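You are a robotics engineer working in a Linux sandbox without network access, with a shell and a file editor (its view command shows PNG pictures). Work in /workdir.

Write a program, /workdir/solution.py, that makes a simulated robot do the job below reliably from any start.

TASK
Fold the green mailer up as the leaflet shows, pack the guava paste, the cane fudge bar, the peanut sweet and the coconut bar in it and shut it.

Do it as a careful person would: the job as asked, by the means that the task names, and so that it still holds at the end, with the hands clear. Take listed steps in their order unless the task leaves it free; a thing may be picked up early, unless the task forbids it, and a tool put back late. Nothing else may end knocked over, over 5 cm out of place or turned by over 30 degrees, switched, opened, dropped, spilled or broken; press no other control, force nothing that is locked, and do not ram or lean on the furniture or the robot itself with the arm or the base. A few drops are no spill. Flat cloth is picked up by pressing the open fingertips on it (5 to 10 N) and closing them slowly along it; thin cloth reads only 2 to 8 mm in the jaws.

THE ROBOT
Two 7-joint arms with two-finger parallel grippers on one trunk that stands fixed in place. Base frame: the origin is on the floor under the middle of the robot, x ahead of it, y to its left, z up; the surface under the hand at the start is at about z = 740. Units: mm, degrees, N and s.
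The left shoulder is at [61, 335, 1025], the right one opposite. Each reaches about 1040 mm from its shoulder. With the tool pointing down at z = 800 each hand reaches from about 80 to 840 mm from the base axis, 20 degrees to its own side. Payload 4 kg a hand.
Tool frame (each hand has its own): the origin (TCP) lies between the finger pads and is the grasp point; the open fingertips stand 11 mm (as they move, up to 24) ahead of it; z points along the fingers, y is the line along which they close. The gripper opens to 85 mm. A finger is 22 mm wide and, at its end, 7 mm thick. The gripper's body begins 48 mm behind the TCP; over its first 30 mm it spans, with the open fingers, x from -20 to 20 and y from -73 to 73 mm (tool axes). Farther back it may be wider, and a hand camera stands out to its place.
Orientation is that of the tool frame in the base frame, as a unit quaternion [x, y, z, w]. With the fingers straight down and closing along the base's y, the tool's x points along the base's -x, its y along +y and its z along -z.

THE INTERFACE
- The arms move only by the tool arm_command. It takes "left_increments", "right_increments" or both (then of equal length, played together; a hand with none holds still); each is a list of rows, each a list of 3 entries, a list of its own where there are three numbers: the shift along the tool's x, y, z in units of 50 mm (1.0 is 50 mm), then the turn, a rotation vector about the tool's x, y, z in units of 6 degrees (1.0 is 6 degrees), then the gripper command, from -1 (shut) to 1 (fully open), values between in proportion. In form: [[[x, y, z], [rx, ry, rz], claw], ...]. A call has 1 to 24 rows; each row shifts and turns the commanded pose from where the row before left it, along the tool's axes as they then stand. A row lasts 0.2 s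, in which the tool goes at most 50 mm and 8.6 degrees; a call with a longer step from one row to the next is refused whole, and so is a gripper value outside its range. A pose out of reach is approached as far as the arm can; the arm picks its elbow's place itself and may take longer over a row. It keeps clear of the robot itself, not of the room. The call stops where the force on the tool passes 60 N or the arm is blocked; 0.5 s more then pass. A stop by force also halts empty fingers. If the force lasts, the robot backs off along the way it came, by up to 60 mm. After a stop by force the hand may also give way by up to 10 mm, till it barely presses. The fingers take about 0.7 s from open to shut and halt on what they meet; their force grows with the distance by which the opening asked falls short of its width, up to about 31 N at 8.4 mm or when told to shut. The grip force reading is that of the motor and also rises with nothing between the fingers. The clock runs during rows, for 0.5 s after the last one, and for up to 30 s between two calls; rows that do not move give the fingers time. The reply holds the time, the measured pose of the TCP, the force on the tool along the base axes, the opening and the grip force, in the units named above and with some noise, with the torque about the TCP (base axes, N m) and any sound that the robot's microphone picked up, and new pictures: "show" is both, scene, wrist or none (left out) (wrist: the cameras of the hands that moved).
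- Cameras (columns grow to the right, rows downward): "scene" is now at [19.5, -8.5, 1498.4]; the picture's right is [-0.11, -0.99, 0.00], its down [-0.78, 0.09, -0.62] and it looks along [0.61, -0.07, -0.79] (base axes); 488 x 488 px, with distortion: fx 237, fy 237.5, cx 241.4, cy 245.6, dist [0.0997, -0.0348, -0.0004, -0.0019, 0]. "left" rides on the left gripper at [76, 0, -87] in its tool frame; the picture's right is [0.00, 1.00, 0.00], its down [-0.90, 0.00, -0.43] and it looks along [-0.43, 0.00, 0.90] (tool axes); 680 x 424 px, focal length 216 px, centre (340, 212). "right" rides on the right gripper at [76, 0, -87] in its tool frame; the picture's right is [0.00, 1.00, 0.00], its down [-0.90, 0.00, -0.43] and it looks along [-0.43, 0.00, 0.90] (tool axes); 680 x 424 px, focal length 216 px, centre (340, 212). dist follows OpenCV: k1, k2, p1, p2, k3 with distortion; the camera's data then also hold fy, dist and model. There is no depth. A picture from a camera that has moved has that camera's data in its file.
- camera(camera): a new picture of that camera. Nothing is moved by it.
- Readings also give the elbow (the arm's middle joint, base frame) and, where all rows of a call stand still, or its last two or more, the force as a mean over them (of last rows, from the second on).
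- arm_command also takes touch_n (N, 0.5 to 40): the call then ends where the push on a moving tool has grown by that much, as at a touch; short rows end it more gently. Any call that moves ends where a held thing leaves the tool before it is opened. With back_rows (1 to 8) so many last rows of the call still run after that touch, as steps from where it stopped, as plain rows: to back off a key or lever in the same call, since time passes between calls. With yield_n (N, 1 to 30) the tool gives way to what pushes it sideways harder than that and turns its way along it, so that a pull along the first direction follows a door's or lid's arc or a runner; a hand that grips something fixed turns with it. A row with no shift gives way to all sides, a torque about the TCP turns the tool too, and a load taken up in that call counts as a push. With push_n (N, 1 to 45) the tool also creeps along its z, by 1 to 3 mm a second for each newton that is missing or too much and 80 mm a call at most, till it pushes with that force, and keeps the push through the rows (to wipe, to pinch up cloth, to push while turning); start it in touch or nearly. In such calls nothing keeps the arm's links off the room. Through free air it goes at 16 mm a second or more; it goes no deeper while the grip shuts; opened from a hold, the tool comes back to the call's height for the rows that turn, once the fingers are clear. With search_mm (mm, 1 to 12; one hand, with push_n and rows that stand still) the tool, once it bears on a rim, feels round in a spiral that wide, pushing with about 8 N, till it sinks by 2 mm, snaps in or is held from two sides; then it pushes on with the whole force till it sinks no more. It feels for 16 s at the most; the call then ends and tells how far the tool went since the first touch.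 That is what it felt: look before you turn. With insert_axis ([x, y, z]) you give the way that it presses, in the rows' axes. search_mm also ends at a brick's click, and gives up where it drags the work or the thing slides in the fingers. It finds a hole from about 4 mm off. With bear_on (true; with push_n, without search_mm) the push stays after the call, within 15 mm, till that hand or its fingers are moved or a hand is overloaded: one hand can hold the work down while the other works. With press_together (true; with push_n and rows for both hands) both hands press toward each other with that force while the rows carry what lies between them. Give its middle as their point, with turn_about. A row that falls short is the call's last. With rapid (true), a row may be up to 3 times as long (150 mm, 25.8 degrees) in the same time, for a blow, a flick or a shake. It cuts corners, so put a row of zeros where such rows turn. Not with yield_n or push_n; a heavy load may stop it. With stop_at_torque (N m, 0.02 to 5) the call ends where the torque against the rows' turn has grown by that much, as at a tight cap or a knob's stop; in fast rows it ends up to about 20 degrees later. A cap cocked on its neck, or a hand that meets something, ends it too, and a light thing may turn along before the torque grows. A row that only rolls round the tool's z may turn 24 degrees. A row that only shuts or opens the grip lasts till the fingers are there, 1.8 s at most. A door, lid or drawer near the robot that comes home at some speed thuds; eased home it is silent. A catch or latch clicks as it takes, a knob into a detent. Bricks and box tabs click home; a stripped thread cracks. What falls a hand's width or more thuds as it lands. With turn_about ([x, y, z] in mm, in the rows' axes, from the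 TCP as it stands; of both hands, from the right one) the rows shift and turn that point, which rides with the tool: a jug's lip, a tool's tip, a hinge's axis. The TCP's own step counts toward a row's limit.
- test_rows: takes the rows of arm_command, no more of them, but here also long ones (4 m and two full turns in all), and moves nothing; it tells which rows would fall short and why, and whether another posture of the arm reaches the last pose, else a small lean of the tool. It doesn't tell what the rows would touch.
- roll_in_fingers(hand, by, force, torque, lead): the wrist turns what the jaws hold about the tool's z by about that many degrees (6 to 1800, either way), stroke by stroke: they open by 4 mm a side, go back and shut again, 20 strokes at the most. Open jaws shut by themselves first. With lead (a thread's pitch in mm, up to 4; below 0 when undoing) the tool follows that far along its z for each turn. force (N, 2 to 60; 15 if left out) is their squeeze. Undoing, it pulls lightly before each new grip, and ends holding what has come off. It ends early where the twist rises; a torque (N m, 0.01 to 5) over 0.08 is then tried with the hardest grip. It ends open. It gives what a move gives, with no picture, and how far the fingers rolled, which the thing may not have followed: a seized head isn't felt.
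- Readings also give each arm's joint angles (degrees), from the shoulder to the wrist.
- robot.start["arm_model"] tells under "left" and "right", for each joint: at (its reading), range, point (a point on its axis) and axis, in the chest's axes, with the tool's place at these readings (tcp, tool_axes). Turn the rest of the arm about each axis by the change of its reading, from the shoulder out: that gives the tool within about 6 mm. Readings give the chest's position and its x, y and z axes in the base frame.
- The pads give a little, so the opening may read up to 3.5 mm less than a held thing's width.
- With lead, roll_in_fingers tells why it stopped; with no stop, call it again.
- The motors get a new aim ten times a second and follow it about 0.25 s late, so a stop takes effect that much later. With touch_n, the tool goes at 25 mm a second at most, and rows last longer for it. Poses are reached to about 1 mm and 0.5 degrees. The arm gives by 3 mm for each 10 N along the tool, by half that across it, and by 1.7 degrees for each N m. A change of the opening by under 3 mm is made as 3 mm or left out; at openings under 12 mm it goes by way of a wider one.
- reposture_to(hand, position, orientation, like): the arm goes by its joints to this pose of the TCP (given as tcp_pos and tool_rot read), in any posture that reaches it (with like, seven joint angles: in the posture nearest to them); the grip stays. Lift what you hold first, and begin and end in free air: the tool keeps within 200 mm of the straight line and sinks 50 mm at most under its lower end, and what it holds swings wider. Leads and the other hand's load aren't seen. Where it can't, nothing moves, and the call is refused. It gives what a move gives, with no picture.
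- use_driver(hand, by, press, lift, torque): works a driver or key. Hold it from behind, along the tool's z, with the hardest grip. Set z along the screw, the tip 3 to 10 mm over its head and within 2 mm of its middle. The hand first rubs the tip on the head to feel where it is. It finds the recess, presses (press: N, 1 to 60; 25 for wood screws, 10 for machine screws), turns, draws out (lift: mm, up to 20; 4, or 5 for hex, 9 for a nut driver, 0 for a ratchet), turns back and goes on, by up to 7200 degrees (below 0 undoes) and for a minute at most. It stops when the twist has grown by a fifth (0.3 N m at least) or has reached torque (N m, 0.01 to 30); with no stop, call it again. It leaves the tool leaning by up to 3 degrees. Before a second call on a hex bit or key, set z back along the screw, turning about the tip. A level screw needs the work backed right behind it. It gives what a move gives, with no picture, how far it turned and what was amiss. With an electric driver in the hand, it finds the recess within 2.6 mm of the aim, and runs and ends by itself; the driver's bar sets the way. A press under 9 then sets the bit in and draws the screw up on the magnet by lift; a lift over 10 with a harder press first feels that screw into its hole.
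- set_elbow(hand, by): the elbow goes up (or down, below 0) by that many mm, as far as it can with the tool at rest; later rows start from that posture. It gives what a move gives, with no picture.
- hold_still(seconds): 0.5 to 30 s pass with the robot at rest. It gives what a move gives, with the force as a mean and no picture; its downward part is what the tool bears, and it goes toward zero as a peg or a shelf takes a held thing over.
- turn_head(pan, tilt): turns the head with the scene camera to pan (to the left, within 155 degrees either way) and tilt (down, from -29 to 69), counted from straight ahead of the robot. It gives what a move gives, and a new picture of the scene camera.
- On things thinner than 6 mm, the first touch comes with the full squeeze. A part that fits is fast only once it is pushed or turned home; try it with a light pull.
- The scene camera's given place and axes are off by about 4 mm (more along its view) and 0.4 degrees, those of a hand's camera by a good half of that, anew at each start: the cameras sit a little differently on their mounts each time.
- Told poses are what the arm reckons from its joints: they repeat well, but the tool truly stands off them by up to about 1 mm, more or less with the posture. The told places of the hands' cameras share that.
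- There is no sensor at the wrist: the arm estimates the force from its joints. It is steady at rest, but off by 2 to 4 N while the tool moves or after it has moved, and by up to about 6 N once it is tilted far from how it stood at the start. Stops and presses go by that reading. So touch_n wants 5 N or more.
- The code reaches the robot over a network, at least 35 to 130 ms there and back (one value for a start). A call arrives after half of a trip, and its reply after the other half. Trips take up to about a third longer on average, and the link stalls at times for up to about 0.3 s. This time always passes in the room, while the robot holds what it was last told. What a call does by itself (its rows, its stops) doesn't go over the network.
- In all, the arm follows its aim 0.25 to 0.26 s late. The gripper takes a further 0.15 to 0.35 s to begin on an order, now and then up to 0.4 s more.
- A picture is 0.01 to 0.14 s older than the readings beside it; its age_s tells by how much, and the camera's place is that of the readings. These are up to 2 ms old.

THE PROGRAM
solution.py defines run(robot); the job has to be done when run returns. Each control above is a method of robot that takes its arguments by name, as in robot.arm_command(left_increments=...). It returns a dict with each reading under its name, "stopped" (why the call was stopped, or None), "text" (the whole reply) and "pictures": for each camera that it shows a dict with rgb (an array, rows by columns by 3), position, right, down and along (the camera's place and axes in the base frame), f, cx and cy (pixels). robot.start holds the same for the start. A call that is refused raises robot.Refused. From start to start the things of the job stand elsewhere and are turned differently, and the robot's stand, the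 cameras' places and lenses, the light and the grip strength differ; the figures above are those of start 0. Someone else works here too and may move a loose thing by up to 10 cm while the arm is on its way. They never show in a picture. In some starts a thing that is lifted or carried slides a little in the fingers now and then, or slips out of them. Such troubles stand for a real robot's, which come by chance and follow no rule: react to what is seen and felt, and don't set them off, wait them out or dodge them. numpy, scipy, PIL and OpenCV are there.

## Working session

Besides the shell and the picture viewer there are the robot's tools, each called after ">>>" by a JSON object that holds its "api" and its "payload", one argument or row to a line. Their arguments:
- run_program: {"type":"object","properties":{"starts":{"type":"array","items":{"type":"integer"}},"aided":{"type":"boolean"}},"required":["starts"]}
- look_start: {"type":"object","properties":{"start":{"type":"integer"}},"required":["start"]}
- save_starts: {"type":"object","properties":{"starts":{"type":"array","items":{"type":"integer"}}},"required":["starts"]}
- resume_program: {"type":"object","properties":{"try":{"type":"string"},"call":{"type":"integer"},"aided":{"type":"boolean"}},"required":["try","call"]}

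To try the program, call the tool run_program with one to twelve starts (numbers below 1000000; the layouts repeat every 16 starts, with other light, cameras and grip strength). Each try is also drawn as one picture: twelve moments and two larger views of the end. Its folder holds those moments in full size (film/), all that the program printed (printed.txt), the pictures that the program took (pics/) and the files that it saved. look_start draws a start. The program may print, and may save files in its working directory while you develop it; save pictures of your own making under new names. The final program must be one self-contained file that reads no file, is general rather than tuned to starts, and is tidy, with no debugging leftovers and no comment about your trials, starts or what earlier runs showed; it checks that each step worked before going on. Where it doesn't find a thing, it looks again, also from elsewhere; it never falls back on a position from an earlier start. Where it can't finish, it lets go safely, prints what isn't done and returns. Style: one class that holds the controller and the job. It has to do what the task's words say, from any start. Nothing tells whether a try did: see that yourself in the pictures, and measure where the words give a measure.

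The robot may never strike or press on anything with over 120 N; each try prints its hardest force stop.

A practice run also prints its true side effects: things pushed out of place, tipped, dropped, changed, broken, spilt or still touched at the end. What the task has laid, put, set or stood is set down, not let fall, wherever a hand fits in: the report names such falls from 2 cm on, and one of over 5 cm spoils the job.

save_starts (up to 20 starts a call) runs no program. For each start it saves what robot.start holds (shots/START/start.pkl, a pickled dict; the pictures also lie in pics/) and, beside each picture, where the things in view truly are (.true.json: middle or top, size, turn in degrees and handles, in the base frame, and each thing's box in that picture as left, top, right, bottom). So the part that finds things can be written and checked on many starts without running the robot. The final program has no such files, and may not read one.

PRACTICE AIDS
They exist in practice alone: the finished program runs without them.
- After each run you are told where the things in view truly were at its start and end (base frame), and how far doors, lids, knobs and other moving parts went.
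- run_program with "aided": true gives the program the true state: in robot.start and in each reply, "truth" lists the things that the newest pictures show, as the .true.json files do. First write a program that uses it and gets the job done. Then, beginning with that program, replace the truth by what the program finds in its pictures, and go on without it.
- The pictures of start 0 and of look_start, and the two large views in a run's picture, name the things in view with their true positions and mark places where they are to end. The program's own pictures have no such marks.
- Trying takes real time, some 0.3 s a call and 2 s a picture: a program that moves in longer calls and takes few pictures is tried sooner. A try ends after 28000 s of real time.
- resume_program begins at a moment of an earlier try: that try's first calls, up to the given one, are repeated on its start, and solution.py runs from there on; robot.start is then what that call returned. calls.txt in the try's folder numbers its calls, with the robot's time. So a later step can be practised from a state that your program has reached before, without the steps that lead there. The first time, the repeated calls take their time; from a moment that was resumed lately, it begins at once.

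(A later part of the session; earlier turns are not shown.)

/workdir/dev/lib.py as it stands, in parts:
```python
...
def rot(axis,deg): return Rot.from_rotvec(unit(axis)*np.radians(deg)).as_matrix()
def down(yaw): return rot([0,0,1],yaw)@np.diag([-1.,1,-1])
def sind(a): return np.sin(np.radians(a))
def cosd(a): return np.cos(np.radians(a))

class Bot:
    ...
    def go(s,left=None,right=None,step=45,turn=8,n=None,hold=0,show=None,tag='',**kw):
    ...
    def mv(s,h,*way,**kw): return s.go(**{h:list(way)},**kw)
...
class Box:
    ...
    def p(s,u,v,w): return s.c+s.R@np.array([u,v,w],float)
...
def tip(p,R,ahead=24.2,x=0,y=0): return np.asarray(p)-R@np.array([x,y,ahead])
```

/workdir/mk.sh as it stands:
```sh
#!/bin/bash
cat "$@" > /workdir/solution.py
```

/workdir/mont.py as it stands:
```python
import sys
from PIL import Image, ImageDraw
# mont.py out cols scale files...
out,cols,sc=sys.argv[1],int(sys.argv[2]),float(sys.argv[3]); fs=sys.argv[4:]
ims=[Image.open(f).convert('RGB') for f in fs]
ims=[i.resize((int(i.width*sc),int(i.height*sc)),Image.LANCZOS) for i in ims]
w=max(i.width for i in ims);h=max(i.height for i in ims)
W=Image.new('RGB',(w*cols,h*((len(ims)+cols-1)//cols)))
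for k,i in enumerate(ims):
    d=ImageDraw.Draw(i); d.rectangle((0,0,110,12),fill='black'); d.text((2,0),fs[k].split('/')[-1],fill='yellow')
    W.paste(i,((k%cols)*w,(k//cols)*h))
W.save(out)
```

>>> {"api": "run_program", "payload": {
  "starts": [10],
  "aided": true
}}

```text
start 10: the program ran to its end; ended at 10 s after 8 calls; force stops 0; side effects: sweet box is still touched; picture: runs/004_start10/film.png
truly, at the start (base frame, mm): green mailer middle [569.0, -45.0, 741.0], turned -87.0 degrees; guava paste middle [524.0, 336.0, 750.0], turned -89.0 degrees; green mailer inside top [573.0, -44.0, 743.0], turned -87.0 degrees; cane fudge bar middle [772.0, 323.0, 750.0], turned -90.0 degrees; peanut sweet middle [505.0, -361.0, 749.0], turned 149.0 degrees; coconut bar middle [772.0, -266.0, 749.0], turned 136.0 degrees; green mailer right front ear middle [494.0, -163.0, 741.0], turned to -0.0 degrees (shut 90.0, open 0.0); green mailer right inner wall middle [580.0, -231.0, 741.0], turned to 0.0 degrees (shut 90.0, open 0.0); green mailer right wall top middle [578.0, -199.0, 741.0], turned to 0.0 degrees (shut 90.0, open 0.0); green mailer right outer wall middle [576.0, -167.0, 741.0], turned to -0.0 degrees (shut 90.0, open 0.0); green mailer left inner wall middle [559.0, 142.0, 741.0], turned to 0.0 degrees (shut 90.0, open 0.0); green mailer right back ear middle [657.0, -154.0, 741.0], turned to 0.0 degrees (shut 90.0, open 0.0); green mailer front wall middle [487.0, -49.0, 741.0], turned to 0.0 degrees (shut 90.0, open 0.0); green mailer left wall top middle [561.0, 110.0, 741.0], turned to 0.0 degrees (shut 90.0, open 0.0); green mailer left front ear middle [482.0, 64.0, 741.0], turned to -0.0 degrees (shut 90.0,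 open 0.0); green mailer left outer wall middle [563.0, 78.0, 741.0], turned to -0.0 degrees (shut 90.0, open 0.0)
truly, at the end (base frame, mm): green mailer middle [573.0, -45.0, 741.0], turned -86.0 degrees; guava paste middle [524.0, 336.0, 750.0], turned -89.0 degrees; green mailer inside top [577.0, -45.0, 743.0], turned -86.0 degrees; cane fudge bar middle [772.0, 323.0, 750.0], turned -90.0 degrees; peanut sweet middle [505.0, -361.0, 749.0], turned 149.0 degrees; coconut bar middle [772.0, -266.0, 749.0], turned 136.0 degrees; green mailer left outer wall middle [564.0, 77.0, 742.0], turned to 0.0 degrees (shut 90.0, open 0.0); green mailer front wall middle [491.0, -51.0, 742.0], turned to 1.2 degrees (shut 90.0, open 0.0); green mailer back wall middle [656.0, -39.0, 741.0], turned to 0.0 degrees (shut 90.0, open 0.0); green mailer left front ear middle [484.0, 62.0, 742.0], turned to 0.0 degrees (shut 90.0, open 0.0); green mailer left back ear middle [646.0, 74.0, 742.0], turned to 0.0 degrees (shut 90.0, open 0.0); green mailer right front ear middle [500.0, -165.0, 742.0], turned to 0.0 degrees (shut 90.0, open 0.0); green mailer left wall top middle [562.0, 109.0, 742.0], turned to -0.0 degrees (shut 90.0, open 0.0); green mailer left inner wall middle [560.0, 141.0, 742.0], turned to -0.0 degrees (shut 90.0, open 0.0); green mailer right outer wall middle [583.0, -167.0, 742.0], turned to 0.0 degrees (shut 90.0, open 0.0); green mailer lid middle [737.0, -33.0, 741.0], turned to -0.0 degrees (shut 90.0, open 0.0)
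truly, parts that move: green mailer right front ear turns from 90 (shut) to 0 (open) degrees: -0 at the start, -0 to -0 on the way, 0 at the end; green mailer right inner wall turns from 90 (shut) to 0 (open) degrees: 0 at the start, 0 to 0 on the way, 0 at the end; green mailer right wall top turns from 90 (shut) to 0 (open) degrees: 0 at the start, 0 to 0 on the way, 0 at the end; green mailer right outer wall turns from 90 (shut) to 0 (open) degrees: -0 at the start, -0 to -0 on the way, 0 at the end; green mailer left inner wall turns from 90 (shut) to 0 (open) degrees: 0 at the start, 0 to 0 on the way, -0 at the end; green mailer right back ear turns from 90 (shut) to 0 (open) degrees: 0 at the start, 0 to 0 on the way, 0 at the end; green mailer front wall turns from 90 (shut) to 0 (open) degrees: 0 at the start, 0 to 1.2 on the way, 1.2 at the end; green mailer left wall top turns from 90 (shut) to 0 (open) degrees: 0 at the start, 0 to 0 on the way, -0 at the end
[ 0.02211813 -0.42203908 -0.90630779]
[a] t=2.4 real=6  | l p=[566.0, 5.1, 791.8] e=[-0.4, -0.1, -0.1] a=[0.0, 0.1, -0.1] F=[-0.1, -1.0, -0.6] w=0.0 | r p=[440.6, -96.6, 794.0] e=[0.1, 0.2, -0.2] a=[0.2, 0.0, -0.0] F=[-0.9, -0.3, 0.5] w=0.0
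[-2.5, 58.5, -44.1, 85.8, 23.9, 35.6, 137.8] [-3.4, 54.4, -58.3, 104.1, 56.3, 56.0, 103.2]
[down] t=3.8 real=12  | l p=[566.9, -2.1, 765.6] e=[0.1, -0.0, 3.3] a=[-0.1, -0.1, -0.2] F=[-1.7, 1.9, 5.2] w=0.0 | r p=[444.7, -96.7, 764.3] e=[0.2, -0.1, -0.2] a=[0.2, 0.0, -0.0] F=[-1.8, -0.3, 0.9] w=0.0
      truth: BASE [570.0, -45.0, 741.0] -87.0 tilt 0, front wall=0, left outer wall=0, right front ear=0, back wall=0, left front ear=0, left back ear=0, left wall top=-0, left inner wall=-0, right outer wall=0, right wall top=-0
[v-112] t=4.6 real=15  | r p=[448.7, -97.1, 764.4] e=[0.2, -0.7, -0.1] a=[0.2, 0.0, -0.1] F=[-1.7, 0.0, 0.1] w=0.0
[v-110] t=5.4 real=19  | r p=[450.0, -96.4, 764.4] e=[-0.5, -0.1, -0.1] a=[0.1, 0.1, -0.0] F=[-3.3, -1.9, 0.7] w=0.0
[v-108] t=6.2 real=25  | r p=[452.1, -97.0, 764.8] e=[-0.4, -0.8, 0.3] a=[0.2, 0.1, -0.0] F=[-4.4, -0.5, 0.0] w=0.0
[20] t=7.8 real=35  | r p=[457.2, -96.0, 782.7] e=[0.5, -0.1, 0.1] a=[0.2, 0.0, -0.0] F=[-1.9, -0.8, -1.0] w=0.0
      truth: BASE [573.0, -45.0, 741.0] -86.0 tilt 0, front wall=1.2, left outer wall=0, right front ear=0, back wall=0, left front ear=0, left back ear=0, left wall top=-0, left inner wall=-0, right outer wall=0, right wall top=0
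[45] t=9.4 real=45  | r p=[469.0, -95.4, 802.1] e=[-0.0, -0.1, 0.1] a=[0.2, 0.0, -0.0] F=[0.5, 0.7, -0.4] w=0.0
      truth: BASE [573.0, -45.0, 741.0] -86.0 tilt 0, front wall=1.2, left outer wall=0, right front ear=0, back wall=0, left front ear=0, left back ear=0, left wall top=-0, left inner wall=-0, right outer wall=0, right wall top=0
[back] t=10.2 real=50  | r p=[435.5, -97.1, 802.1] e=[-0.0, -0.0, -0.1] a=[0.1, -0.2, -0.0] F=[-0.4, -1.2, 0.0] w=0.0
      truth: BASE [573.0, -45.0, 741.0] -86.0 tilt 0, left outer wall=0, front wall=1.2, back wall=0, left front ear=0, left back ear=0, right front ear=0, left wall top=-0, left inner wall=-0, right outer wall=0, lid=-0
```

```bash
cd /workdir/runs/004_start10/pics; ls; python3 /workdir/mont.py /workdir/tmp/a.png 2 1 $(ls *right.png *left.png | grep -v ^000); cd /workdir; python3 -c "
import mujoco; print(mujoco.__version__)"; for g in egl osmesa; do MUJOCO_GL=$g python3 -c "
import mujoco
m=mujoco.MjModel.from_xml_string('<mujoco><worldbody><light pos=\"0 0 1\"/><geom size=\".1\"/></worldbody></mujoco>'); d=mujoco.MjData(m); mujoco.mj_forward(m,d)
r=mujoco.Renderer(m,200,200); r.update_scene(d); print(r.render().mean())" 2>&1 | tail -1; done
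```

```text
000_left.json
000_left.png
000_right.json
000_right.png
000_scene.json
000_scene.png
002_left.json
002_left.png
002_right.json
002_right.png
007_right.json
007_right.png
008_right.json
008_right.png
009_right.json
009_right.png
3.10.0
AttributeError: 'NoneType' object has no attribute 'eglQueryString'
AttributeError: 'NoneType' object has no attribute 'glGetError'
```

View /workdir/tmp/a.png

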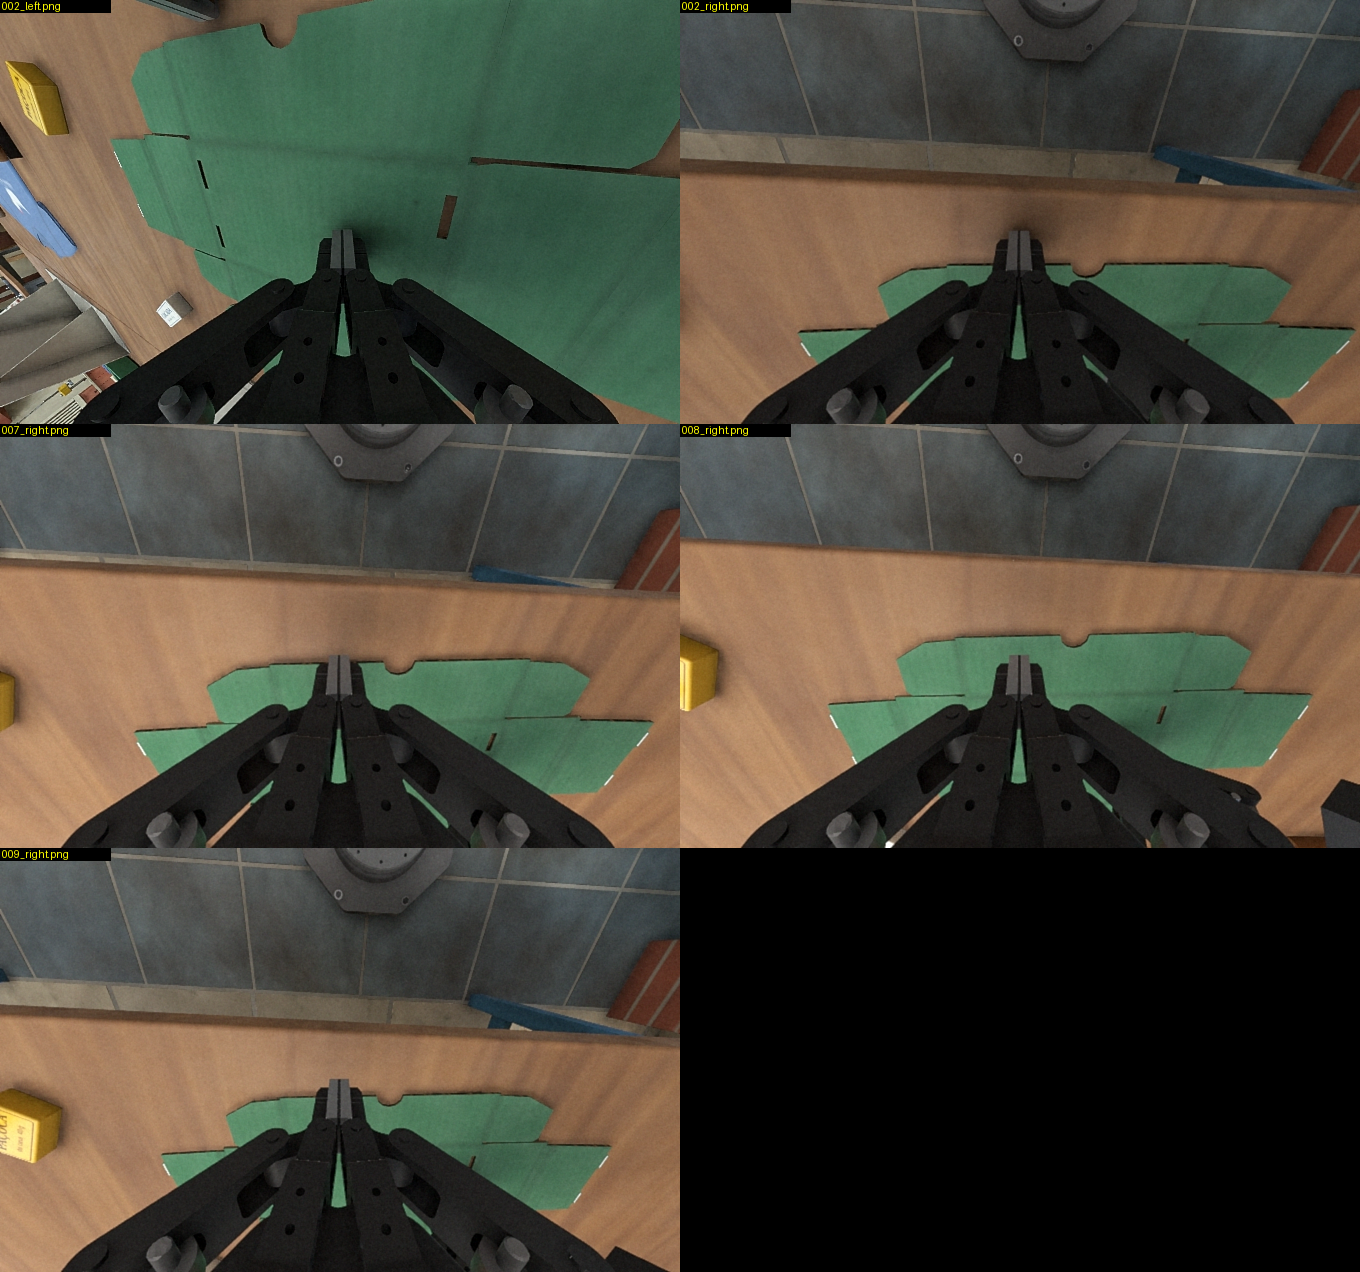

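```bash
cd /workdir; cat > dev/e4.py <<'E'
def run(robot):
    b=Bot(robot); print('wall',time.time())
    m=[t for t in robot.start['truth'] if t['name']=='green mailer'][0]
    B=Box(m['centre'],m['yaw'])
    if m['centre'][1]<0: crease(b,B)
    else: photos(b,B)
    print('wall',time.time())
def crease(b,B):
    R0=down(3)
    RL=rot(B.d(0,1,0),-30)@down(93)
    def P(v,w): return tip(B.p(10,v,w),R0,ahead=11,x=-11)
    b.go(left=[(tip(B.p(-10,25,30),RL,x=-11),RL,0)],right=[(P(-120,30),R0,85)],tag='a')
    print(b.last['left_joint angles'],b.last['right_joint angles'])
    b.go(left=[(tip(B.p(-10,25,2),RL,x=-11),RL,0)],right=[(P(-114,0.3),R0,85)],step=10,tag='down',show='wrist')
    b.go(left=[(tip(B.p(-10,25,-6),RL,x=-11),RL,0)],step=4,hold=1,tag='press')
    for v in (-110,-107):
        b.mv('right',(P(v,0.3),),tag=f'v{v}')
    r=53
    b.mv('right',*[(P(-54-r*cosd(a),0.3+r*sind(a)),) for a in (0,5,10,15,20)],tag='20',show='wrist')
    b.mv('right',*[(P(-54-r*cosd(a),0.3+r*sind(a)),) for a in (25,30,35,40,45)],tag='45',show='wrist')
    b.mv('right',(P(-110,45),),tag='back',show='wrist')
    b.mv('right',(P(-110,28),),(P(-80,35),),(P(-57,40),),step=10,tag='90',show='wrist')
    b.mv('right',(P(-100,40),),tag='back',show='wrist')
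    b.r.hold_still(seconds=3); b.cam('right')
def photos(b,B):
    RR=rot([1,0,0],70)@down(0)
    b.go(left=[([500,40,860],down(0),0)],right=[([560,-130,900],RR,85)],tag='a',show='wrist')
    b.go(left=[([500,40,860],down(0),85)],hold=3); b.cam('right')
    b.go(left=[([500,40,860],down(90),85)]); b.cam('right')
    b.go(left=[([500,40,860],down(90),0)],hold=3); b.cam('right')
    b.go(right=[([560,-200,900],down(0),0)],left=[([560,40,900],down(0),0)])
    for d in (170,140,120,100,80):
        b.mv('right',([560,40-d,900],),tag=f'near{d}')
        if b.last['stopped'] or 'short by' in b.last['text']: break
    b.go(right=[([500,-300,950],down(0),85)])
    R=rot([0,1,0],20)@down(5)
    for u,v in ((0,0),(-130,0),(130,0),(0,150),(-80,180),(0,230)):
        cam=B.p(u,v+10,150)
        b.mv('left',(cam-R@np.array([76,0,-87]),R,85),show='wrist',tag='blank')
E
./mk.sh dev/lib.py dev/e4.py
```

```text
(no output)
```

>>> {"api": "run_program", "payload": {
  "starts": [10,9],
  "aided": true
}}

```text
start 10: the program ran to its end; ended at 18 s after 12 calls; force stops 0; side effects: sweet box is still touched; picture: runs/005_start10/film.png
truly, at the start (base frame, mm): green mailer middle [569.0, -45.0, 741.0], turned -87.0 degrees; guava paste middle [524.0, 336.0, 750.0], turned -89.0 degrees; green mailer inside top [573.0, -44.0, 743.0], turned -87.0 degrees; cane fudge bar middle [772.0, 323.0, 750.0], turned -90.0 degrees; peanut sweet middle [505.0, -361.0, 749.0], turned 149.0 degrees; coconut bar middle [772.0, -266.0, 749.0], turned 136.0 degrees; green mailer right front ear middle [494.0, -163.0, 741.0], turned to -0.0 degrees (shut 90.0, open 0.0); green mailer right inner wall middle [580.0, -231.0, 741.0], turned to 0.0 degrees (shut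 90.0, open 0.0); green mailer right wall top middle [578.0, -199.0, 741.0], turned to 0.0 degrees (shut 90.0, open 0.0); green mailer right outer wall middle [576.0, -167.0, 741.0], turned to -0.0 degrees (shut 90.0, open 0.0); green mailer left inner wall middle [559.0, 142.0, 741.0], turned to 0.0 degrees (shut 90.0, open 0.0); green mailer right back ear middle [657.0, -154.0, 741.0], turned to 0.0 degrees (shut 90.0, open 0.0); green mailer front wall middle [487.0, -49.0, 741.0], turned to 0.0 degrees (shut 90.0, open 0.0); green mailer left wall top middle [561.0, 110.0, 741.0], turned to 0.0 degrees (shut 90.0, open 0.0); green mailer left front ear middle [482.0, 64.0, 741.0], turned to -0.0 degrees (shut 90.0, open 0.0); green mailer left outer wall middle [563.0, 78.0, 741.0], turned to -0.0 degrees (shut 90.0, open 0.0)
truly, at the end (base frame, mm): green mailer middle [573.0, -45.0, 741.0], turned -87.0 degrees; guava paste middle [524.0, 336.0, 750.0], turned -89.0 degrees; green mailer inside top [577.0, -45.0, 743.0], turned -87.0 degrees; cane fudge bar middle [772.0, 323.0, 750.0], turned -90.0 degrees; peanut sweet middle [505.0, -361.0, 749.0], turned 149.0 degrees; coconut bar middle [772.0, -266.0, 749.0], turned 136.0 degrees; green mailer front wall middle [490.0, -49.0, 742.0], turned to 0.7 degrees (shut 90.0, open 0.0); green mailer back wall middle [656.0, -40.0, 742.0], turned to 0.0 degrees (shut 90.0, open 0.0); green mailer left outer wall middle [566.0, 77.0, 742.0], turned to 0.0 degrees (shut 90.0, open 0.0); green mailer right front ear middle [498.0, -163.0, 742.0], turned to 0.0 degrees (shut 90.0, open 0.0); green mailer left back ear middle [648.0, 73.0, 742.0], turned to 0.0 degrees (shut 90.0, open 0.0); green mailer left front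 ear middle [485.0, 64.0, 742.0], turned to 0.0 degrees (shut 90.0, open 0.0); green mailer right outer wall middle [580.0, -167.0, 742.0], turned to 0.0 degrees (shut 90.0, open 0.0); green mailer right back ear middle [661.0, -154.0, 742.0], turned to 0.0 degrees (shut 90.0, open 0.0); green mailer lid middle [737.0, -36.0, 742.0], turned to -0.0 degrees (shut 90.0, open 0.0); green mailer left wall top middle [565.0, 110.0, 742.0], turned to -0.0 degrees (shut 90.0, open 0.0)
truly, parts that move: green mailer right front ear turns from 90 (shut) to 0 (open) degrees: -0 at the start, -0 to -0 on the way, 0 at the end; green mailer right inner wall turns from 90 (shut) to 0 (open) degrees: 0 at the start, 0 to 0 on the way, 0 at the end; green mailer right wall top turns from 90 (shut) to 0 (open) degrees: 0 at the start, 0 to 0 on the way, 0 at the end; green mailer right outer wall turns from 90 (shut) to 0 (open) degrees: -0 at the start, -0 to -0 on the way, 0 at the end; green mailer left inner wall turns from 90 (shut) to 0 (open) degrees: 0 at the start, 0 to 0 on the way, 0 at the end; green mailer right back ear turns from 90 (shut) to 0 (open) degrees: 0 at the start, 0 to 0 on the way, 0 at the end; green mailer front wall turns from 90 (shut) to 0 (open) degrees: 0 at the start, 0 to 0.7 on the way, 0.7 at the end; green mailer left wall top turns from 90 (shut) to 0 (open) degrees: 0 at the start, 0 to 0 on the way, -0 at the end
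-0.7, 0.4, 0.8] w=85.3
      truth: BASE [570.0, -45.0, 741.0] -87.0 tilt 0, front wall=0, back wall=-0, right front ear=0, left outer wall=0, left back ear=0, left front ear=0, right outer wall=0, right back ear=0, lid=0, left wall top=-0
[press] t=5.9 real=26  | l p=[593.9, -31.3, 768.6] e=[0.6, -0.2, 8.1] a=[-0.1, -0.3, -0.2] F=[-3.3, 3.4, 12.6] w=0.0
[v-110] t=6.7 real=33  | r p=[448.3, -61.8, 751.7] e=[-0.4, -0.5, 0.4] a=[0.1, 0.2, 0.1] F=[-3.4, 0.5, 0.9] w=85.3
[v-107] t=7.5 real=41  | r p=[450.5, -61.4, 751.6] e=[-1.2, -0.2, 0.3] a=[-0.0, 0.3, 0.1] F=[-5.7, -1.0, 2.6] w=85.3
[20] t=9.1 real=53  | r p=[455.1, -61.0, 769.3] e=[0.2, -0.0, -0.1] a=[-0.0, 0.1, -0.1] F=[-1.6, -0.6, -1.5] w=85.3
      truth: BASE [573.0, -45.0, 741.0] -87.0 tilt 0, front wall=0.7, back wall=0, right front ear=0, left outer wall=0, left back ear=0, left front ear=0, right outer wall=0, right back ear=0, lid=-0, left wall top=-0
[45] t=10.7 real=63  | r p=[467.5, -60.1, 788.9] e=[0.3, 0.2, 0.1] a=[0.1, 0.1, -0.1] F=[-1.5, -0.5, -0.3] w=85.3
      truth: BASE [573.0, -45.0, 741.0] -87.0 tilt 0, front wall=0.7, back wall=0, left outer wall=0, right front ear=0, left back ear=0, left front ear=0, right outer wall=0, right back ear=0, lid=-0, left wall top=-0
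[back] t=11.5 real=69  | r p=[449.0, -61.6, 796.4] e=[0.3, -0.3, 0.4] a=[0.0, 0.0, -0.1] F=[0.0, 0.4, -0.3] w=85.3
      truth: BASE [573.0, -45.0, 741.0] -87.0 tilt 0, back wall=0, front wall=0.7, left outer wall=0, left back ear=0, right front ear=0, right outer wall=0, right back ear=0, left front ear=0, lid=-0, left wall top=-0
[90] t=13.9 real=84  | r p=[501.8, -58.5, 791.3] e=[0.2, 0.0, 0.3] a=[0.1, 0.2, -0.1] F=[-1.6, -0.5, 0.8] w=85.3
      truth: BASE [573.0, -45.0, 741.0] -87.0 tilt 0, front wall=0.7, back wall=0, right front ear=0, left outer wall=0, left back ear=0, left front ear=0, right outer wall=0, right back ear=0, lid=-0, left wall top=-0
[back] t=14.7 real=90  | r p=[459.0, -61.8, 791.2] e=[0.3, -1.0, 0.2] a=[0.0, -0.1, -0.1] F=[0.0, -1.0, 1.4] w=85.3
      truth: BASE [573.0, -45.0, 741.0] -87.0 tilt 0, front wall=0.7, back wall=0, left outer wall=0, right front ear=0, left back ear=0, left front ear=0, right outer wall=0, right back ear=0, lid=-0, left wall top=-0
      truth: BASE [573.0, -45.0, 741.0] -87.0 tilt 0, front wall=0.7, back wall=0, left outer wall=0, right front ear=0, left back ear=0, left front ear=0, right outer wall=0, right back ear=0, lid=-0, left wall top=-0
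wall 1798439465.584567

start 9: the program ran to its end; ended at 28 s after 20 calls; force stops 0; side effects: none; picture: runs/005_start9/film.png
truly, at the start (base frame, mm): green mailer middle [582.0, 45.0, 741.0], turned -85.0 degrees; guava paste middle [639.0, 301.0, 750.0], turned -105.0 degrees; green mailer inside top [586.0, 46.0, 743.0], turned -85.0 degrees; cane fudge bar middle [461.0, 252.0, 750.0], turned 164.0 degrees; peanut sweet middle [744.0, -169.0, 749.0], turned -25.0 degrees; coconut bar middle [766.0, -373.0, 749.0], turned 6.0 degrees; green mailer left front ear middle [491.0, 152.0, 741.0], turned to -0.0 degrees (shut 90.0, open 0.0); green mailer left inner wall middle [567.0, 231.0, 741.0], turned to 0.0 degrees (shut 90.0, open 0.0); green mailer left wall top middle [570.0, 200.0, 741.0], turned to 0.0 degrees (shut 90.0, open 0.0); green mailer left outer wall middle [572.0, 167.0, 741.0], turned to -0.0 degrees (shut 90.0, open 0.0); green mailer right inner wall middle [597.0, -141.0, 741.0], turned to 0.0 degrees (shut 90.0, open 0.0); green mailer right front ear middle [509.0, -74.0, 741.0], turned to -0.0 degrees (shut 90.0, open 0.0); green mailer right wall top middle [594.0, -109.0, 741.0], turned to 0.0 degrees (shut 90.0, open 0.0); green mailer left back ear middle [654.0, 165.0, 741.0], turned to 0.0 degrees (shut 90.0, open 0.0); green mailer right outer wall middle [592.0, -77.0, 741.0], turned to -0.0 degrees (shut 90.0, open 0.0); green mailer front wall middle [499.0, 39.0, 741.0], turned to 0.0 degrees (shut 90.0, open 0.0)
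truly, at the end (base frame, mm): green mailer middle [582.0, 45.0, 741.0], turned -85.0 degrees; guava paste middle [639.0, 301.0, 750.0], turned -105.0 degrees; green mailer inside top [586.0, 46.0, 743.0], turned -85.0 degrees; cane fudge bar middle [461.0, 252.0, 750.0], turned 164.0 degrees; peanut sweet middle [744.0, -169.0, 749.0], turned -25.0 degrees; coconut bar middle [766.0, -373.0, 749.0], turned 6.0 degrees; green mailer back wall middle [665.0, 52.0, 741.0], turned to -0.0 degrees (shut 90.0, open 0.0); green mailer lid middle [746.0, 58.0, 741.0], turned to -0.0 degrees (shut 90.0, open 0.0); green mailer left back ear middle [654.0, 165.0, 741.0], turned to 0.0 degrees (shut 90.0, open 0.0); green mailer right back ear middle [672.0, -62.0, 741.0], turned to 0.0 degrees (shut 90.0, open 0.0); green mailer left outer wall middle [572.0, 167.0, 741.0], turned to -0.0 degrees (shut 90.0, open 0.0); green mailer right outer wall middle [592.0, -77.0, 741.0], turned to -0.0 degrees (shut 90.0, open 0.0); green mailer front wall middle [499.0, 39.0, 741.0], turned to 0.0 degrees (shut 90.0, open 0.0); green mailer left lid wing middle [738.0, 161.0, 741.0], turned to 0.0 degrees (shut 90.0, open 0.0); green mailer right lid wing middle [755.0, -45.0, 741.0], turned to 0.0 degrees (shut 90.0, open 0.0); green mailer left wall top middle [570.0, 200.0, 741.0], turned to 0.0 degrees (shut 90.0, open 0.0)
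truly, parts that move: green mailer left front ear turns from 90 (shut) to 0 (open) degrees: -0 at the start, -0 to -0 on the way, -0 at the end; green mailer left inner wall turns from 90 (shut) to 0 (open) degrees: 0 at the start, 0 to 0 on the way, 0 at the end; green mailer left wall top turns from 90 (shut) to 0 (open) degrees: 0 at the start, 0 to 0 on the way, 0 at the end; green mailer left outer wall turns from 90 (shut) to 0 (open) degrees: -0 at the start, -0 to -0 on the way, -0 at the end; green mailer right inner wall turns from 90 (shut) to 0 (open) degrees: 0 at the start, 0 to 0 on the way, 0 at the end; green mailer right front ear turns from 90 (shut) to 0 (open) degrees: -0 at the start, -0 to -0 on the way, -0 at the end; green mailer right wall top turns from 90 (shut) to 0 (open) degrees: 0 at the start, 0 to 0 on the way, 0 at the end; green mailer left back ear turns from 90 (shut) to 0 (open) degrees: 0 at the start, 0 to 0 on the way, 0 at the end
5.0 tilt 0, back wall=-0, lid=-0, left back ear=0, right back ear=0, left outer wall=-0, front wall=0, right outer wall=-0, left lid wing=0, right lid wing=0, left wall top=0
[blank] t=23.4 real=86  | l p=[621.0, 181.2, 782.4] e=[-1.0, -0.8, 0.0] a=[-0.2, -0.2, -0.1] F=[-0.7, 0.7, 1.8] w=84.9
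      truth: BASE [582.0, 45.0, 741.0] -85.0 tilt 0, left back ear=0, left outer wall=-0, left wall top=0, left inner wall=0, left lid wing=0, left front ear=-0, back wall=-0, lid=-0, front wall=0, tuck flap=-0
[blank] t=25.1 real=93  | l p=[632.4, 47.0, 781.8] e=[-12.3, 124.0, -0.6] a=[-0.1, -0.3, 0.0] F=[-0.1, 1.9, 0.7] w=84.9
    >> left hand out of reach, approached as far as the arm can: row 4 (row 4: joint 4 at its end (1 is at the shoulder); short by 39.0 mm and 0.0 degrees)
      truth: BASE [582.0, 45.0, 741.0] -85.0 tilt 0, back wall=-0, lid=-0, right back ear=0, left back ear=0, right outer wall=-0, front wall=0, left outer wall=-0, right lid wing=0, left lid wing=0, right wall top=0
[blank] t=25.9 real=96  | l p=[633.2, 48.1, 781.6] e=[-149.6, -17.5, -0.8] a=[-0.1, -0.3, 0.0] F=[1.1, 1.8, 0.2] w=84.9
    >> left hand out of reach, approached as far as the arm can: row 1 (row 1: joint 4 at its end (1 is at the shoulder); short by 36.0 mm and 0.0 degrees)
      truth: BASE [582.0, 45.0, 741.0] -85.0 tilt 0, back wall=-0, lid=-0, right back ear=0, left back ear=0, right outer wall=-0, left outer wall=-0, front wall=0, right lid wing=0, left lid wing=0, right wall top=0
[blank] t=26.7 real=100  | l p=[635.7, 50.4, 781.6] e=[-170.0, -97.5, -0.8] a=[-0.2, -0.5, 0.0] F=[0.9, 1.2, 0.8] w=84.9
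    >> left hand out of reach, approached as far as the arm can: row 1 (row 1: joint 4 at its end (1 is at the shoulder); short by 37.0 mm and 0.0 degrees)
      truth: BASE [582.0, 45.0, 741.0] -85.0 tilt 0, back wall=-0, lid=-0, left back ear=0, right back ear=0, left outer wall=-0, right outer wall=-0, front wall=0, left lid wing=0, right lid wing=0, left wall top=0
[blank] t=27.5 real=103  | l p=[637.5, 50.9, 781.4] e=[-225.0, -21.6, -1.0] a=[-0.3, -0.9, 0.0] F=[0.5, 0.2, 1.2] w=84.9
    >> left hand out of reach, approached as far as the arm can: row 1 (row 1: joint 4 at its end (1 is at the shoulder); short by 37.0 mm and 0.0 degrees)
      truth: BASE [582.0, 45.0, 741.0] -85.0 tilt 0, back wall=-0, lid=-0, left back ear=0, right back ear=0, left outer wall=-0, right outer wall=-0, front wall=0, left lid wing=0, right lid wing=0, left wall top=0
wall 1798439462.652448
```

```bash
cd /workdir; ls runs; cat runs/*5_start10/printed.txt runs/*_start9/printed.txt | cut -c1-260
```

```text
002_start1
003_start10
004_start10
005_start10
005_start9
wall 1798439356.555046
[a] t=3.3 real=10  | l p=[593.1, -31.4, 796.4] e=[-0.2, -0.3, -0.1] a=[-0.0, 0.1, -0.2] F=[-0.3, -1.2, -1.2] w=0.0 | r p=[438.9, -62.0, 781.0] e=[0.2, -0.2, 0.0] a=[-0.0, 0.1, -0.1] F=[-0.8, -0.7, -0.1] w=85.3
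[6.0, 57.0, -29.3, 79.4, -5.7, 34.8, 71.2] [2.3, 56.5, -56.3, 100.8, 56.6, 56.1, 100.7]
[down] t=4.7 real=18  | l p=[594.0, -31.3, 769.0] e=[0.7, -0.2, 0.5] a=[0.1, -0.2, -0.2] F=[0.0, 0.6, 2.2] w=0.0 | r p=[444.6, -61.1, 751.1] e=[-0.1, 0.4, -0.2] a=[0.1, 0.2, -0.0] F=[-0.7, 0.4, 0.8] w=85.3
      truth: BASE [570.0, -45.0, 741.0] -87.0 tilt 0, front wall=0, back wall=-0, right front ear=0, left outer wall=0, left back ear=0, left front ear=0, right outer wall=0, right back ear=0, lid=0, left wall top=-0
[press] t=5.9 real=26  | l p=[593.9, -31.3, 768.6] e=[0.6, -0.2, 8.1] a=[-0.1, -0.3, -0.2] F=[-3.3, 3.4, 12.6] w=0.0
[v-110] t=6.7 real=33  | r p=[448.3, -61.8, 751.7] e=[-0.4, -0.5, 0.4] a=[0.1, 0.2, 0.1] F=[-3.4, 0.5, 0.9] w=85.3
[v-107] t=7.5 real=41  | r p=[450.5, -61.4, 751.6] e=[-1.2, -0.2, 0.3] a=[-0.0, 0.3, 0.1] F=[-5.7, -1.0, 2.6] w=85.3
[20] t=9.1 real=53  | r p=[455.1, -61.0, 769.3] e=[0.2, -0.0, -0.1] a=[-0.0, 0.1, -0.1] F=[-1.6, -0.6, -1.5] w=85.3
      truth: BASE [573.0, -45.0, 741.0] -87.0 tilt 0, front wall=0.7, back wall=0, right front ear=0, left outer wall=0, left back ear=0, left front ear=0, right outer wall=0, right back ear=0, lid=-0, left wall top=-0
[45] t=10.7 real=63  | r p=[467.5, -60.1, 788.9] e=[0.3, 0.2, 0.1] a=[0.1, 0.1, -0.1] F=[-1.5, -0.5, -0.3] w=85.3
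      truth: BASE [573.0, -45.0, 741.0] -87.0 tilt 0, front wall=0.7, back wall=0, left outer wall=0, right front ear=0, left back ear=0, left front ear=0, right outer wall=0, right back ear=0, lid=-0, left wall top=-0
[back] t=11.5 real=69  | r p=[449.0, -61.6, 796.4] e=[0.3, -0.3, 0.4] a=[0.0, 0.0, -0.1] F=[0.0, 0.4, -0.3] w=85.3
      truth: BASE [573.0, -45.0, 741.0] -87.0 tilt 0, back wall=0, front wall=0.7, left outer wall=0, left back ear=0, right front ear=0, right outer wall=0, right back ear=0, left front ear=0, lid=-0, left wall top=-0
[90] t=13.9 real=84  | r p=[501.8, -58.5, 791.3] e=[0.2, 0.0, 0.3] a=[0.1, 0.2, -0.1] F=[-1.6, -0.5, 0.8] w=85.3
      truth: BASE [573.0, -45.0, 741.0] -87.0 tilt 0, front wall=0.7, back wall=0, right front ear=0, left outer wall=0, left back ear=0, left front ear=0, right outer wall=0, right back ear=0, lid=-0, left wall top=-0
[back] t=14.7 real=90  | r p=[459.0, -61.8, 791.2] e=[0.3, -1.0, 0.2] a=[0.0, -0.1, -0.1] F=[0.0, -1.0, 1.4] w=85.3
      truth: BASE [573.0, -45.0, 741.0] -87.0 tilt 0, front wall=0.7, back wall=0, left outer wall=0, right front ear=0, left back ear=0, left front ear=0, right outer wall=0, right back ear=0, lid=-0, left wall top=-0
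      truth: BASE [573.0, -45.0, 741.0] -87.0 tilt 0, front wall=0.7, back wall=0, left outer wall=0, right front ear=0, left back ear=0, left front ear=0, right outer wall=0, right back ear=0, lid=-0, left wall top=-0
wall 1798439465.584567
wall 1798439359.6327567
[a] t=2.5 real=9  | l p=[500.0, 40.1, 860.2] e=[0.0, 0.1, 0.2] a=[-0.1, -0.3, 0.1] F=[0.4, 0.2, 1.6] w=0.0 | r p=[560.5, -130.7, 899.6] e=[0.5, -0.7, -0.4] a=[0.0, -0.1, 0.1] F=[-3.1, -2.9, -0.1] w=85.1
      truth: BASE [582.0, 45.0, 741.0] -85.0 tilt 0, front wall=0, right inner wall=0, left front ear=-0, right wall top=0, right front ear=-0, right outer wall=-0, left outer wall=-0, back wall=-0, right back ear=0, left wall top=0
[] t=4.7 real=16  | l p=[499.9, 40.1, 859.9] e=[-0.1, 0.1, -0.1] a=[0.0, -0.3, 0.1] F=[0.4, 0.3, 1.6] w=85.1
      truth: BASE [582.0, 45.0, 741.0] -85.0 tilt 0, front wall=0, right inner wall=0, left front ear=-0, right wall top=0, right front ear=-0, right outer wall=-0, left outer wall=-0, back wall=-0, right back ear=0, left wall top=0
[] t=7.7 real=27  | l p=[500.3, 39.6, 859.9] e=[0.3, -0.4, -0.1] a=[0.0, 0.2, 0.2] F=[1.0, 1.9, 1.1] w=85.1
      truth: BASE [582.0, 45.0, 741.0] -85.0 tilt 0, front wall=0, right inner wall=0, right wall top=0, left front ear=-0, right front ear=-0, right outer wall=-0, left outer wall=-0, back wall=-0, right back ear=0, left wall top=0
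[] t=10.3 real=36  | l p=[500.2, 39.7, 860.1] e=[0.2, -0.3, 0.1] a=[-0.1, 0.1, 0.2] F=[1.1, 1.9, 1.2] w=0.0
      truth: BASE [582.0, 45.0, 741.0] -85.0 tilt 0, front wall=0, right inner wall=0, right wall top=0, left front ear=-0, right front ear=-0, right outer wall=-0, left outer wall=-0, back wall=-0, right back ear=0, left wall top=0
[] t=13.3 real=48  | l p=[560.3, 39.6, 899.3] e=[0.3, -0.4, -0.7] a=[-0.1, 0.2, 0.0] F=[1.1, 0.3, 0.6] w=0.0 | r p=[560.1, -200.6, 899.9] e=[0.1, -0.6, -0.1] a=[0.2, -0.1, -0.1] F=[2.0, -2.3, 1.7] w=0.0
[near170] t=14.2 real=52  | r p=[559.9, -129.7, 899.7] e=[-0.1, 0.3, -0.3] a=[-0.3, 0.0, -0.1] F=[1.3, -1.9, 2.6] w=0.0
[near140] t=15.0 real=55  | r p=[560.3, -100.4, 899.5] e=[0.3, -0.4, -0.5] a=[-0.3, 0.0, -0.1] F=[0.2, -1.7, 0.6] w=0.0
[near120] t=15.8 real=58  | r p=[559.8, -81.3, 900.4] e=[-0.2, -1.3, 0.4] a=[-0.1, 0.0, 0.0] F=[0.3, -3.7, 1.1] w=0.0
[near100] t=16.5 real=61  | r p=[562.1, -69.9, 898.8] e=[2.1, -9.9, -1.2] a=[0.8, 0.0, -0.3] F=[0.6, -18.3, 0.8] w=0.0
[near80] t=17.2 real=64  | r p=[562.2, -69.4, 899.1] e=[2.2, -29.4, -0.9] a=[1.3, -0.1, -0.2] F=[0.2, -18.3, 0.7] w=0.0
    >> right hand out of reach, approached as far as the arm can: row 1 (row 1: the arm would meet the other arm; short by 20.0 mm and 0.0 degrees)
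[] t=19.8 real=73  | r p=[499.3, -289.1, 955.8] e=[-0.7, 10.9, 5.8] a=[-1.3, 0.2, 0.5] F=[1.2, -1.6, 0.9] w=85.1
[blank] t=21.8 real=81  | l p=[632.9, 52.2, 781.7] e=[-0.5, -0.3, -0.7] a=[0.0, -0.1, -0.2] F=[0.1, 1.0, 2.1] w=84.9
      truth: BASE [582.0, 45.0, 741.0] -85.0 tilt 0, back wall=-0, lid=-0, left back ear=0, right back ear=0, left outer wall=-0, front wall=0, right outer wall=-0, left lid wing=0, right lid wing=0, left wall top=0
[blank] t=23.4 real=86  | l p=[621.0, 181.2, 782.4] e=[-1.0, -0.8, 0.0] a=[-0.2, -0.2, -0.1] F=[-0.7, 0.7, 1.8] w=84.9
      truth: BASE [582.0, 45.0, 741.0] -85.0 tilt 0, left back ear=0, left outer wall=-0, left wall top=0, left inner wall=0, left lid wing=0, left front ear=-0, back wall=-0, lid=-0, front wall=0, tuck flap=-0
[blank] t=25.1 real=93  | l p=[632.4, 47.0, 781.8] e=[-12.3, 124.0, -0.6] a=[-0.1, -0.3, 0.0] F=[-0.1, 1.9, 0.7] w=84.9
    >> left hand out of reach, approached as far as the arm can: row 4 (row 4: joint 4 at its end (1 is at the shoulder); short by 39.0 mm and 0.0 degrees)
      truth: BASE [582.0, 45.0, 741.0] -85.0 tilt 0, back wall=-0, lid=-0, right back ear=0, left back ear=0, right outer wall=-0, front wall=0, left outer wall=-0, right lid wing=0, left lid wing=0, right wall top=0
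[blank] t=25.9 real=96  | l p=[633.2, 48.1, 781.6] e=[-149.6, -17.5, -0.8] a=[-0.1, -0.3, 0.0] F=[1.1, 1.8, 0.2] w=84.9
    >> left hand out of reach, approached as far as the arm can: row 1 (row 1: joint 4 at its end (1 is at the shoulder); short by 36.0 mm and 0.0 degrees)
      truth: BASE [582.0, 45.0, 741.0] -85.0 tilt 0, back wall=-0, lid=-0, right back ear=0, left back ear=0, right outer wall=-0, left outer wall=-0, front wall=0, right lid wing=0, left lid wing=0, right wall top=0
[blank] t=26.7 real=100  | l p=[635.7, 50.4, 781.6] e=[-170.0, -97.5, -0.8] a=[-0.2, -0.5, 0.0] F=[0.9, 1.2, 0.8] w=84.9
    >> left hand out of reach, approached as far as the arm can: row 1 (row 1: joint 4 at its end (1 is at the shoulder); short by 37.0 mm and 0.0 degrees)
      truth: BASE [582.0, 45.0, 741.0] -85.0 tilt 0, back wall=-0, lid=-0, left back ear=0, right back ear=0, left outer wall=-0, right outer wall=-0, front wall=0, left lid wing=0, right lid wing=0, left wall top=0
[blank] t=27.5 real=103  | l p=[637.5, 50.9, 781.4] e=[-225.0, -21.6, -1.0] a=[-0.3, -0.9, 0.0] F=[0.5, 0.2, 1.2] w=84.9
    >> left hand out of reach, approached as far as the arm can: row 1 (row 1: joint 4 at its end (1 is at the shoulder); short by 37.0 mm and 0.0 degrees)
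      truth: BASE [582.0, 45.0, 741.0] -85.0 tilt 0, back wall=-0, lid=-0, left back ear=0, right back ear=0, left outer wall=-0, right outer wall=-0, front wall=0, left lid wing=0, right lid wing=0, left wall top=0
wall 1798439462.652448
```

```bash
cd /workdir/runs/005_start9/pics; ls *.png | tr '\n' ' '; python3 /workdir/mont.py /workdir/tmp/a.png 2 1.3 $(ls *right.png | grep -v ^000) $(ls *left.png | grep -v ^000 | sed -n 2,3p)
```

```text
000_left.png 000_right.png 000_scene.png 001_left.png 001_right.png 003_right.png 006_right.png 008_right.png 018_left.png 019_left.png 020_left.png 022_left.png 023_left.png 024_left.png 
```

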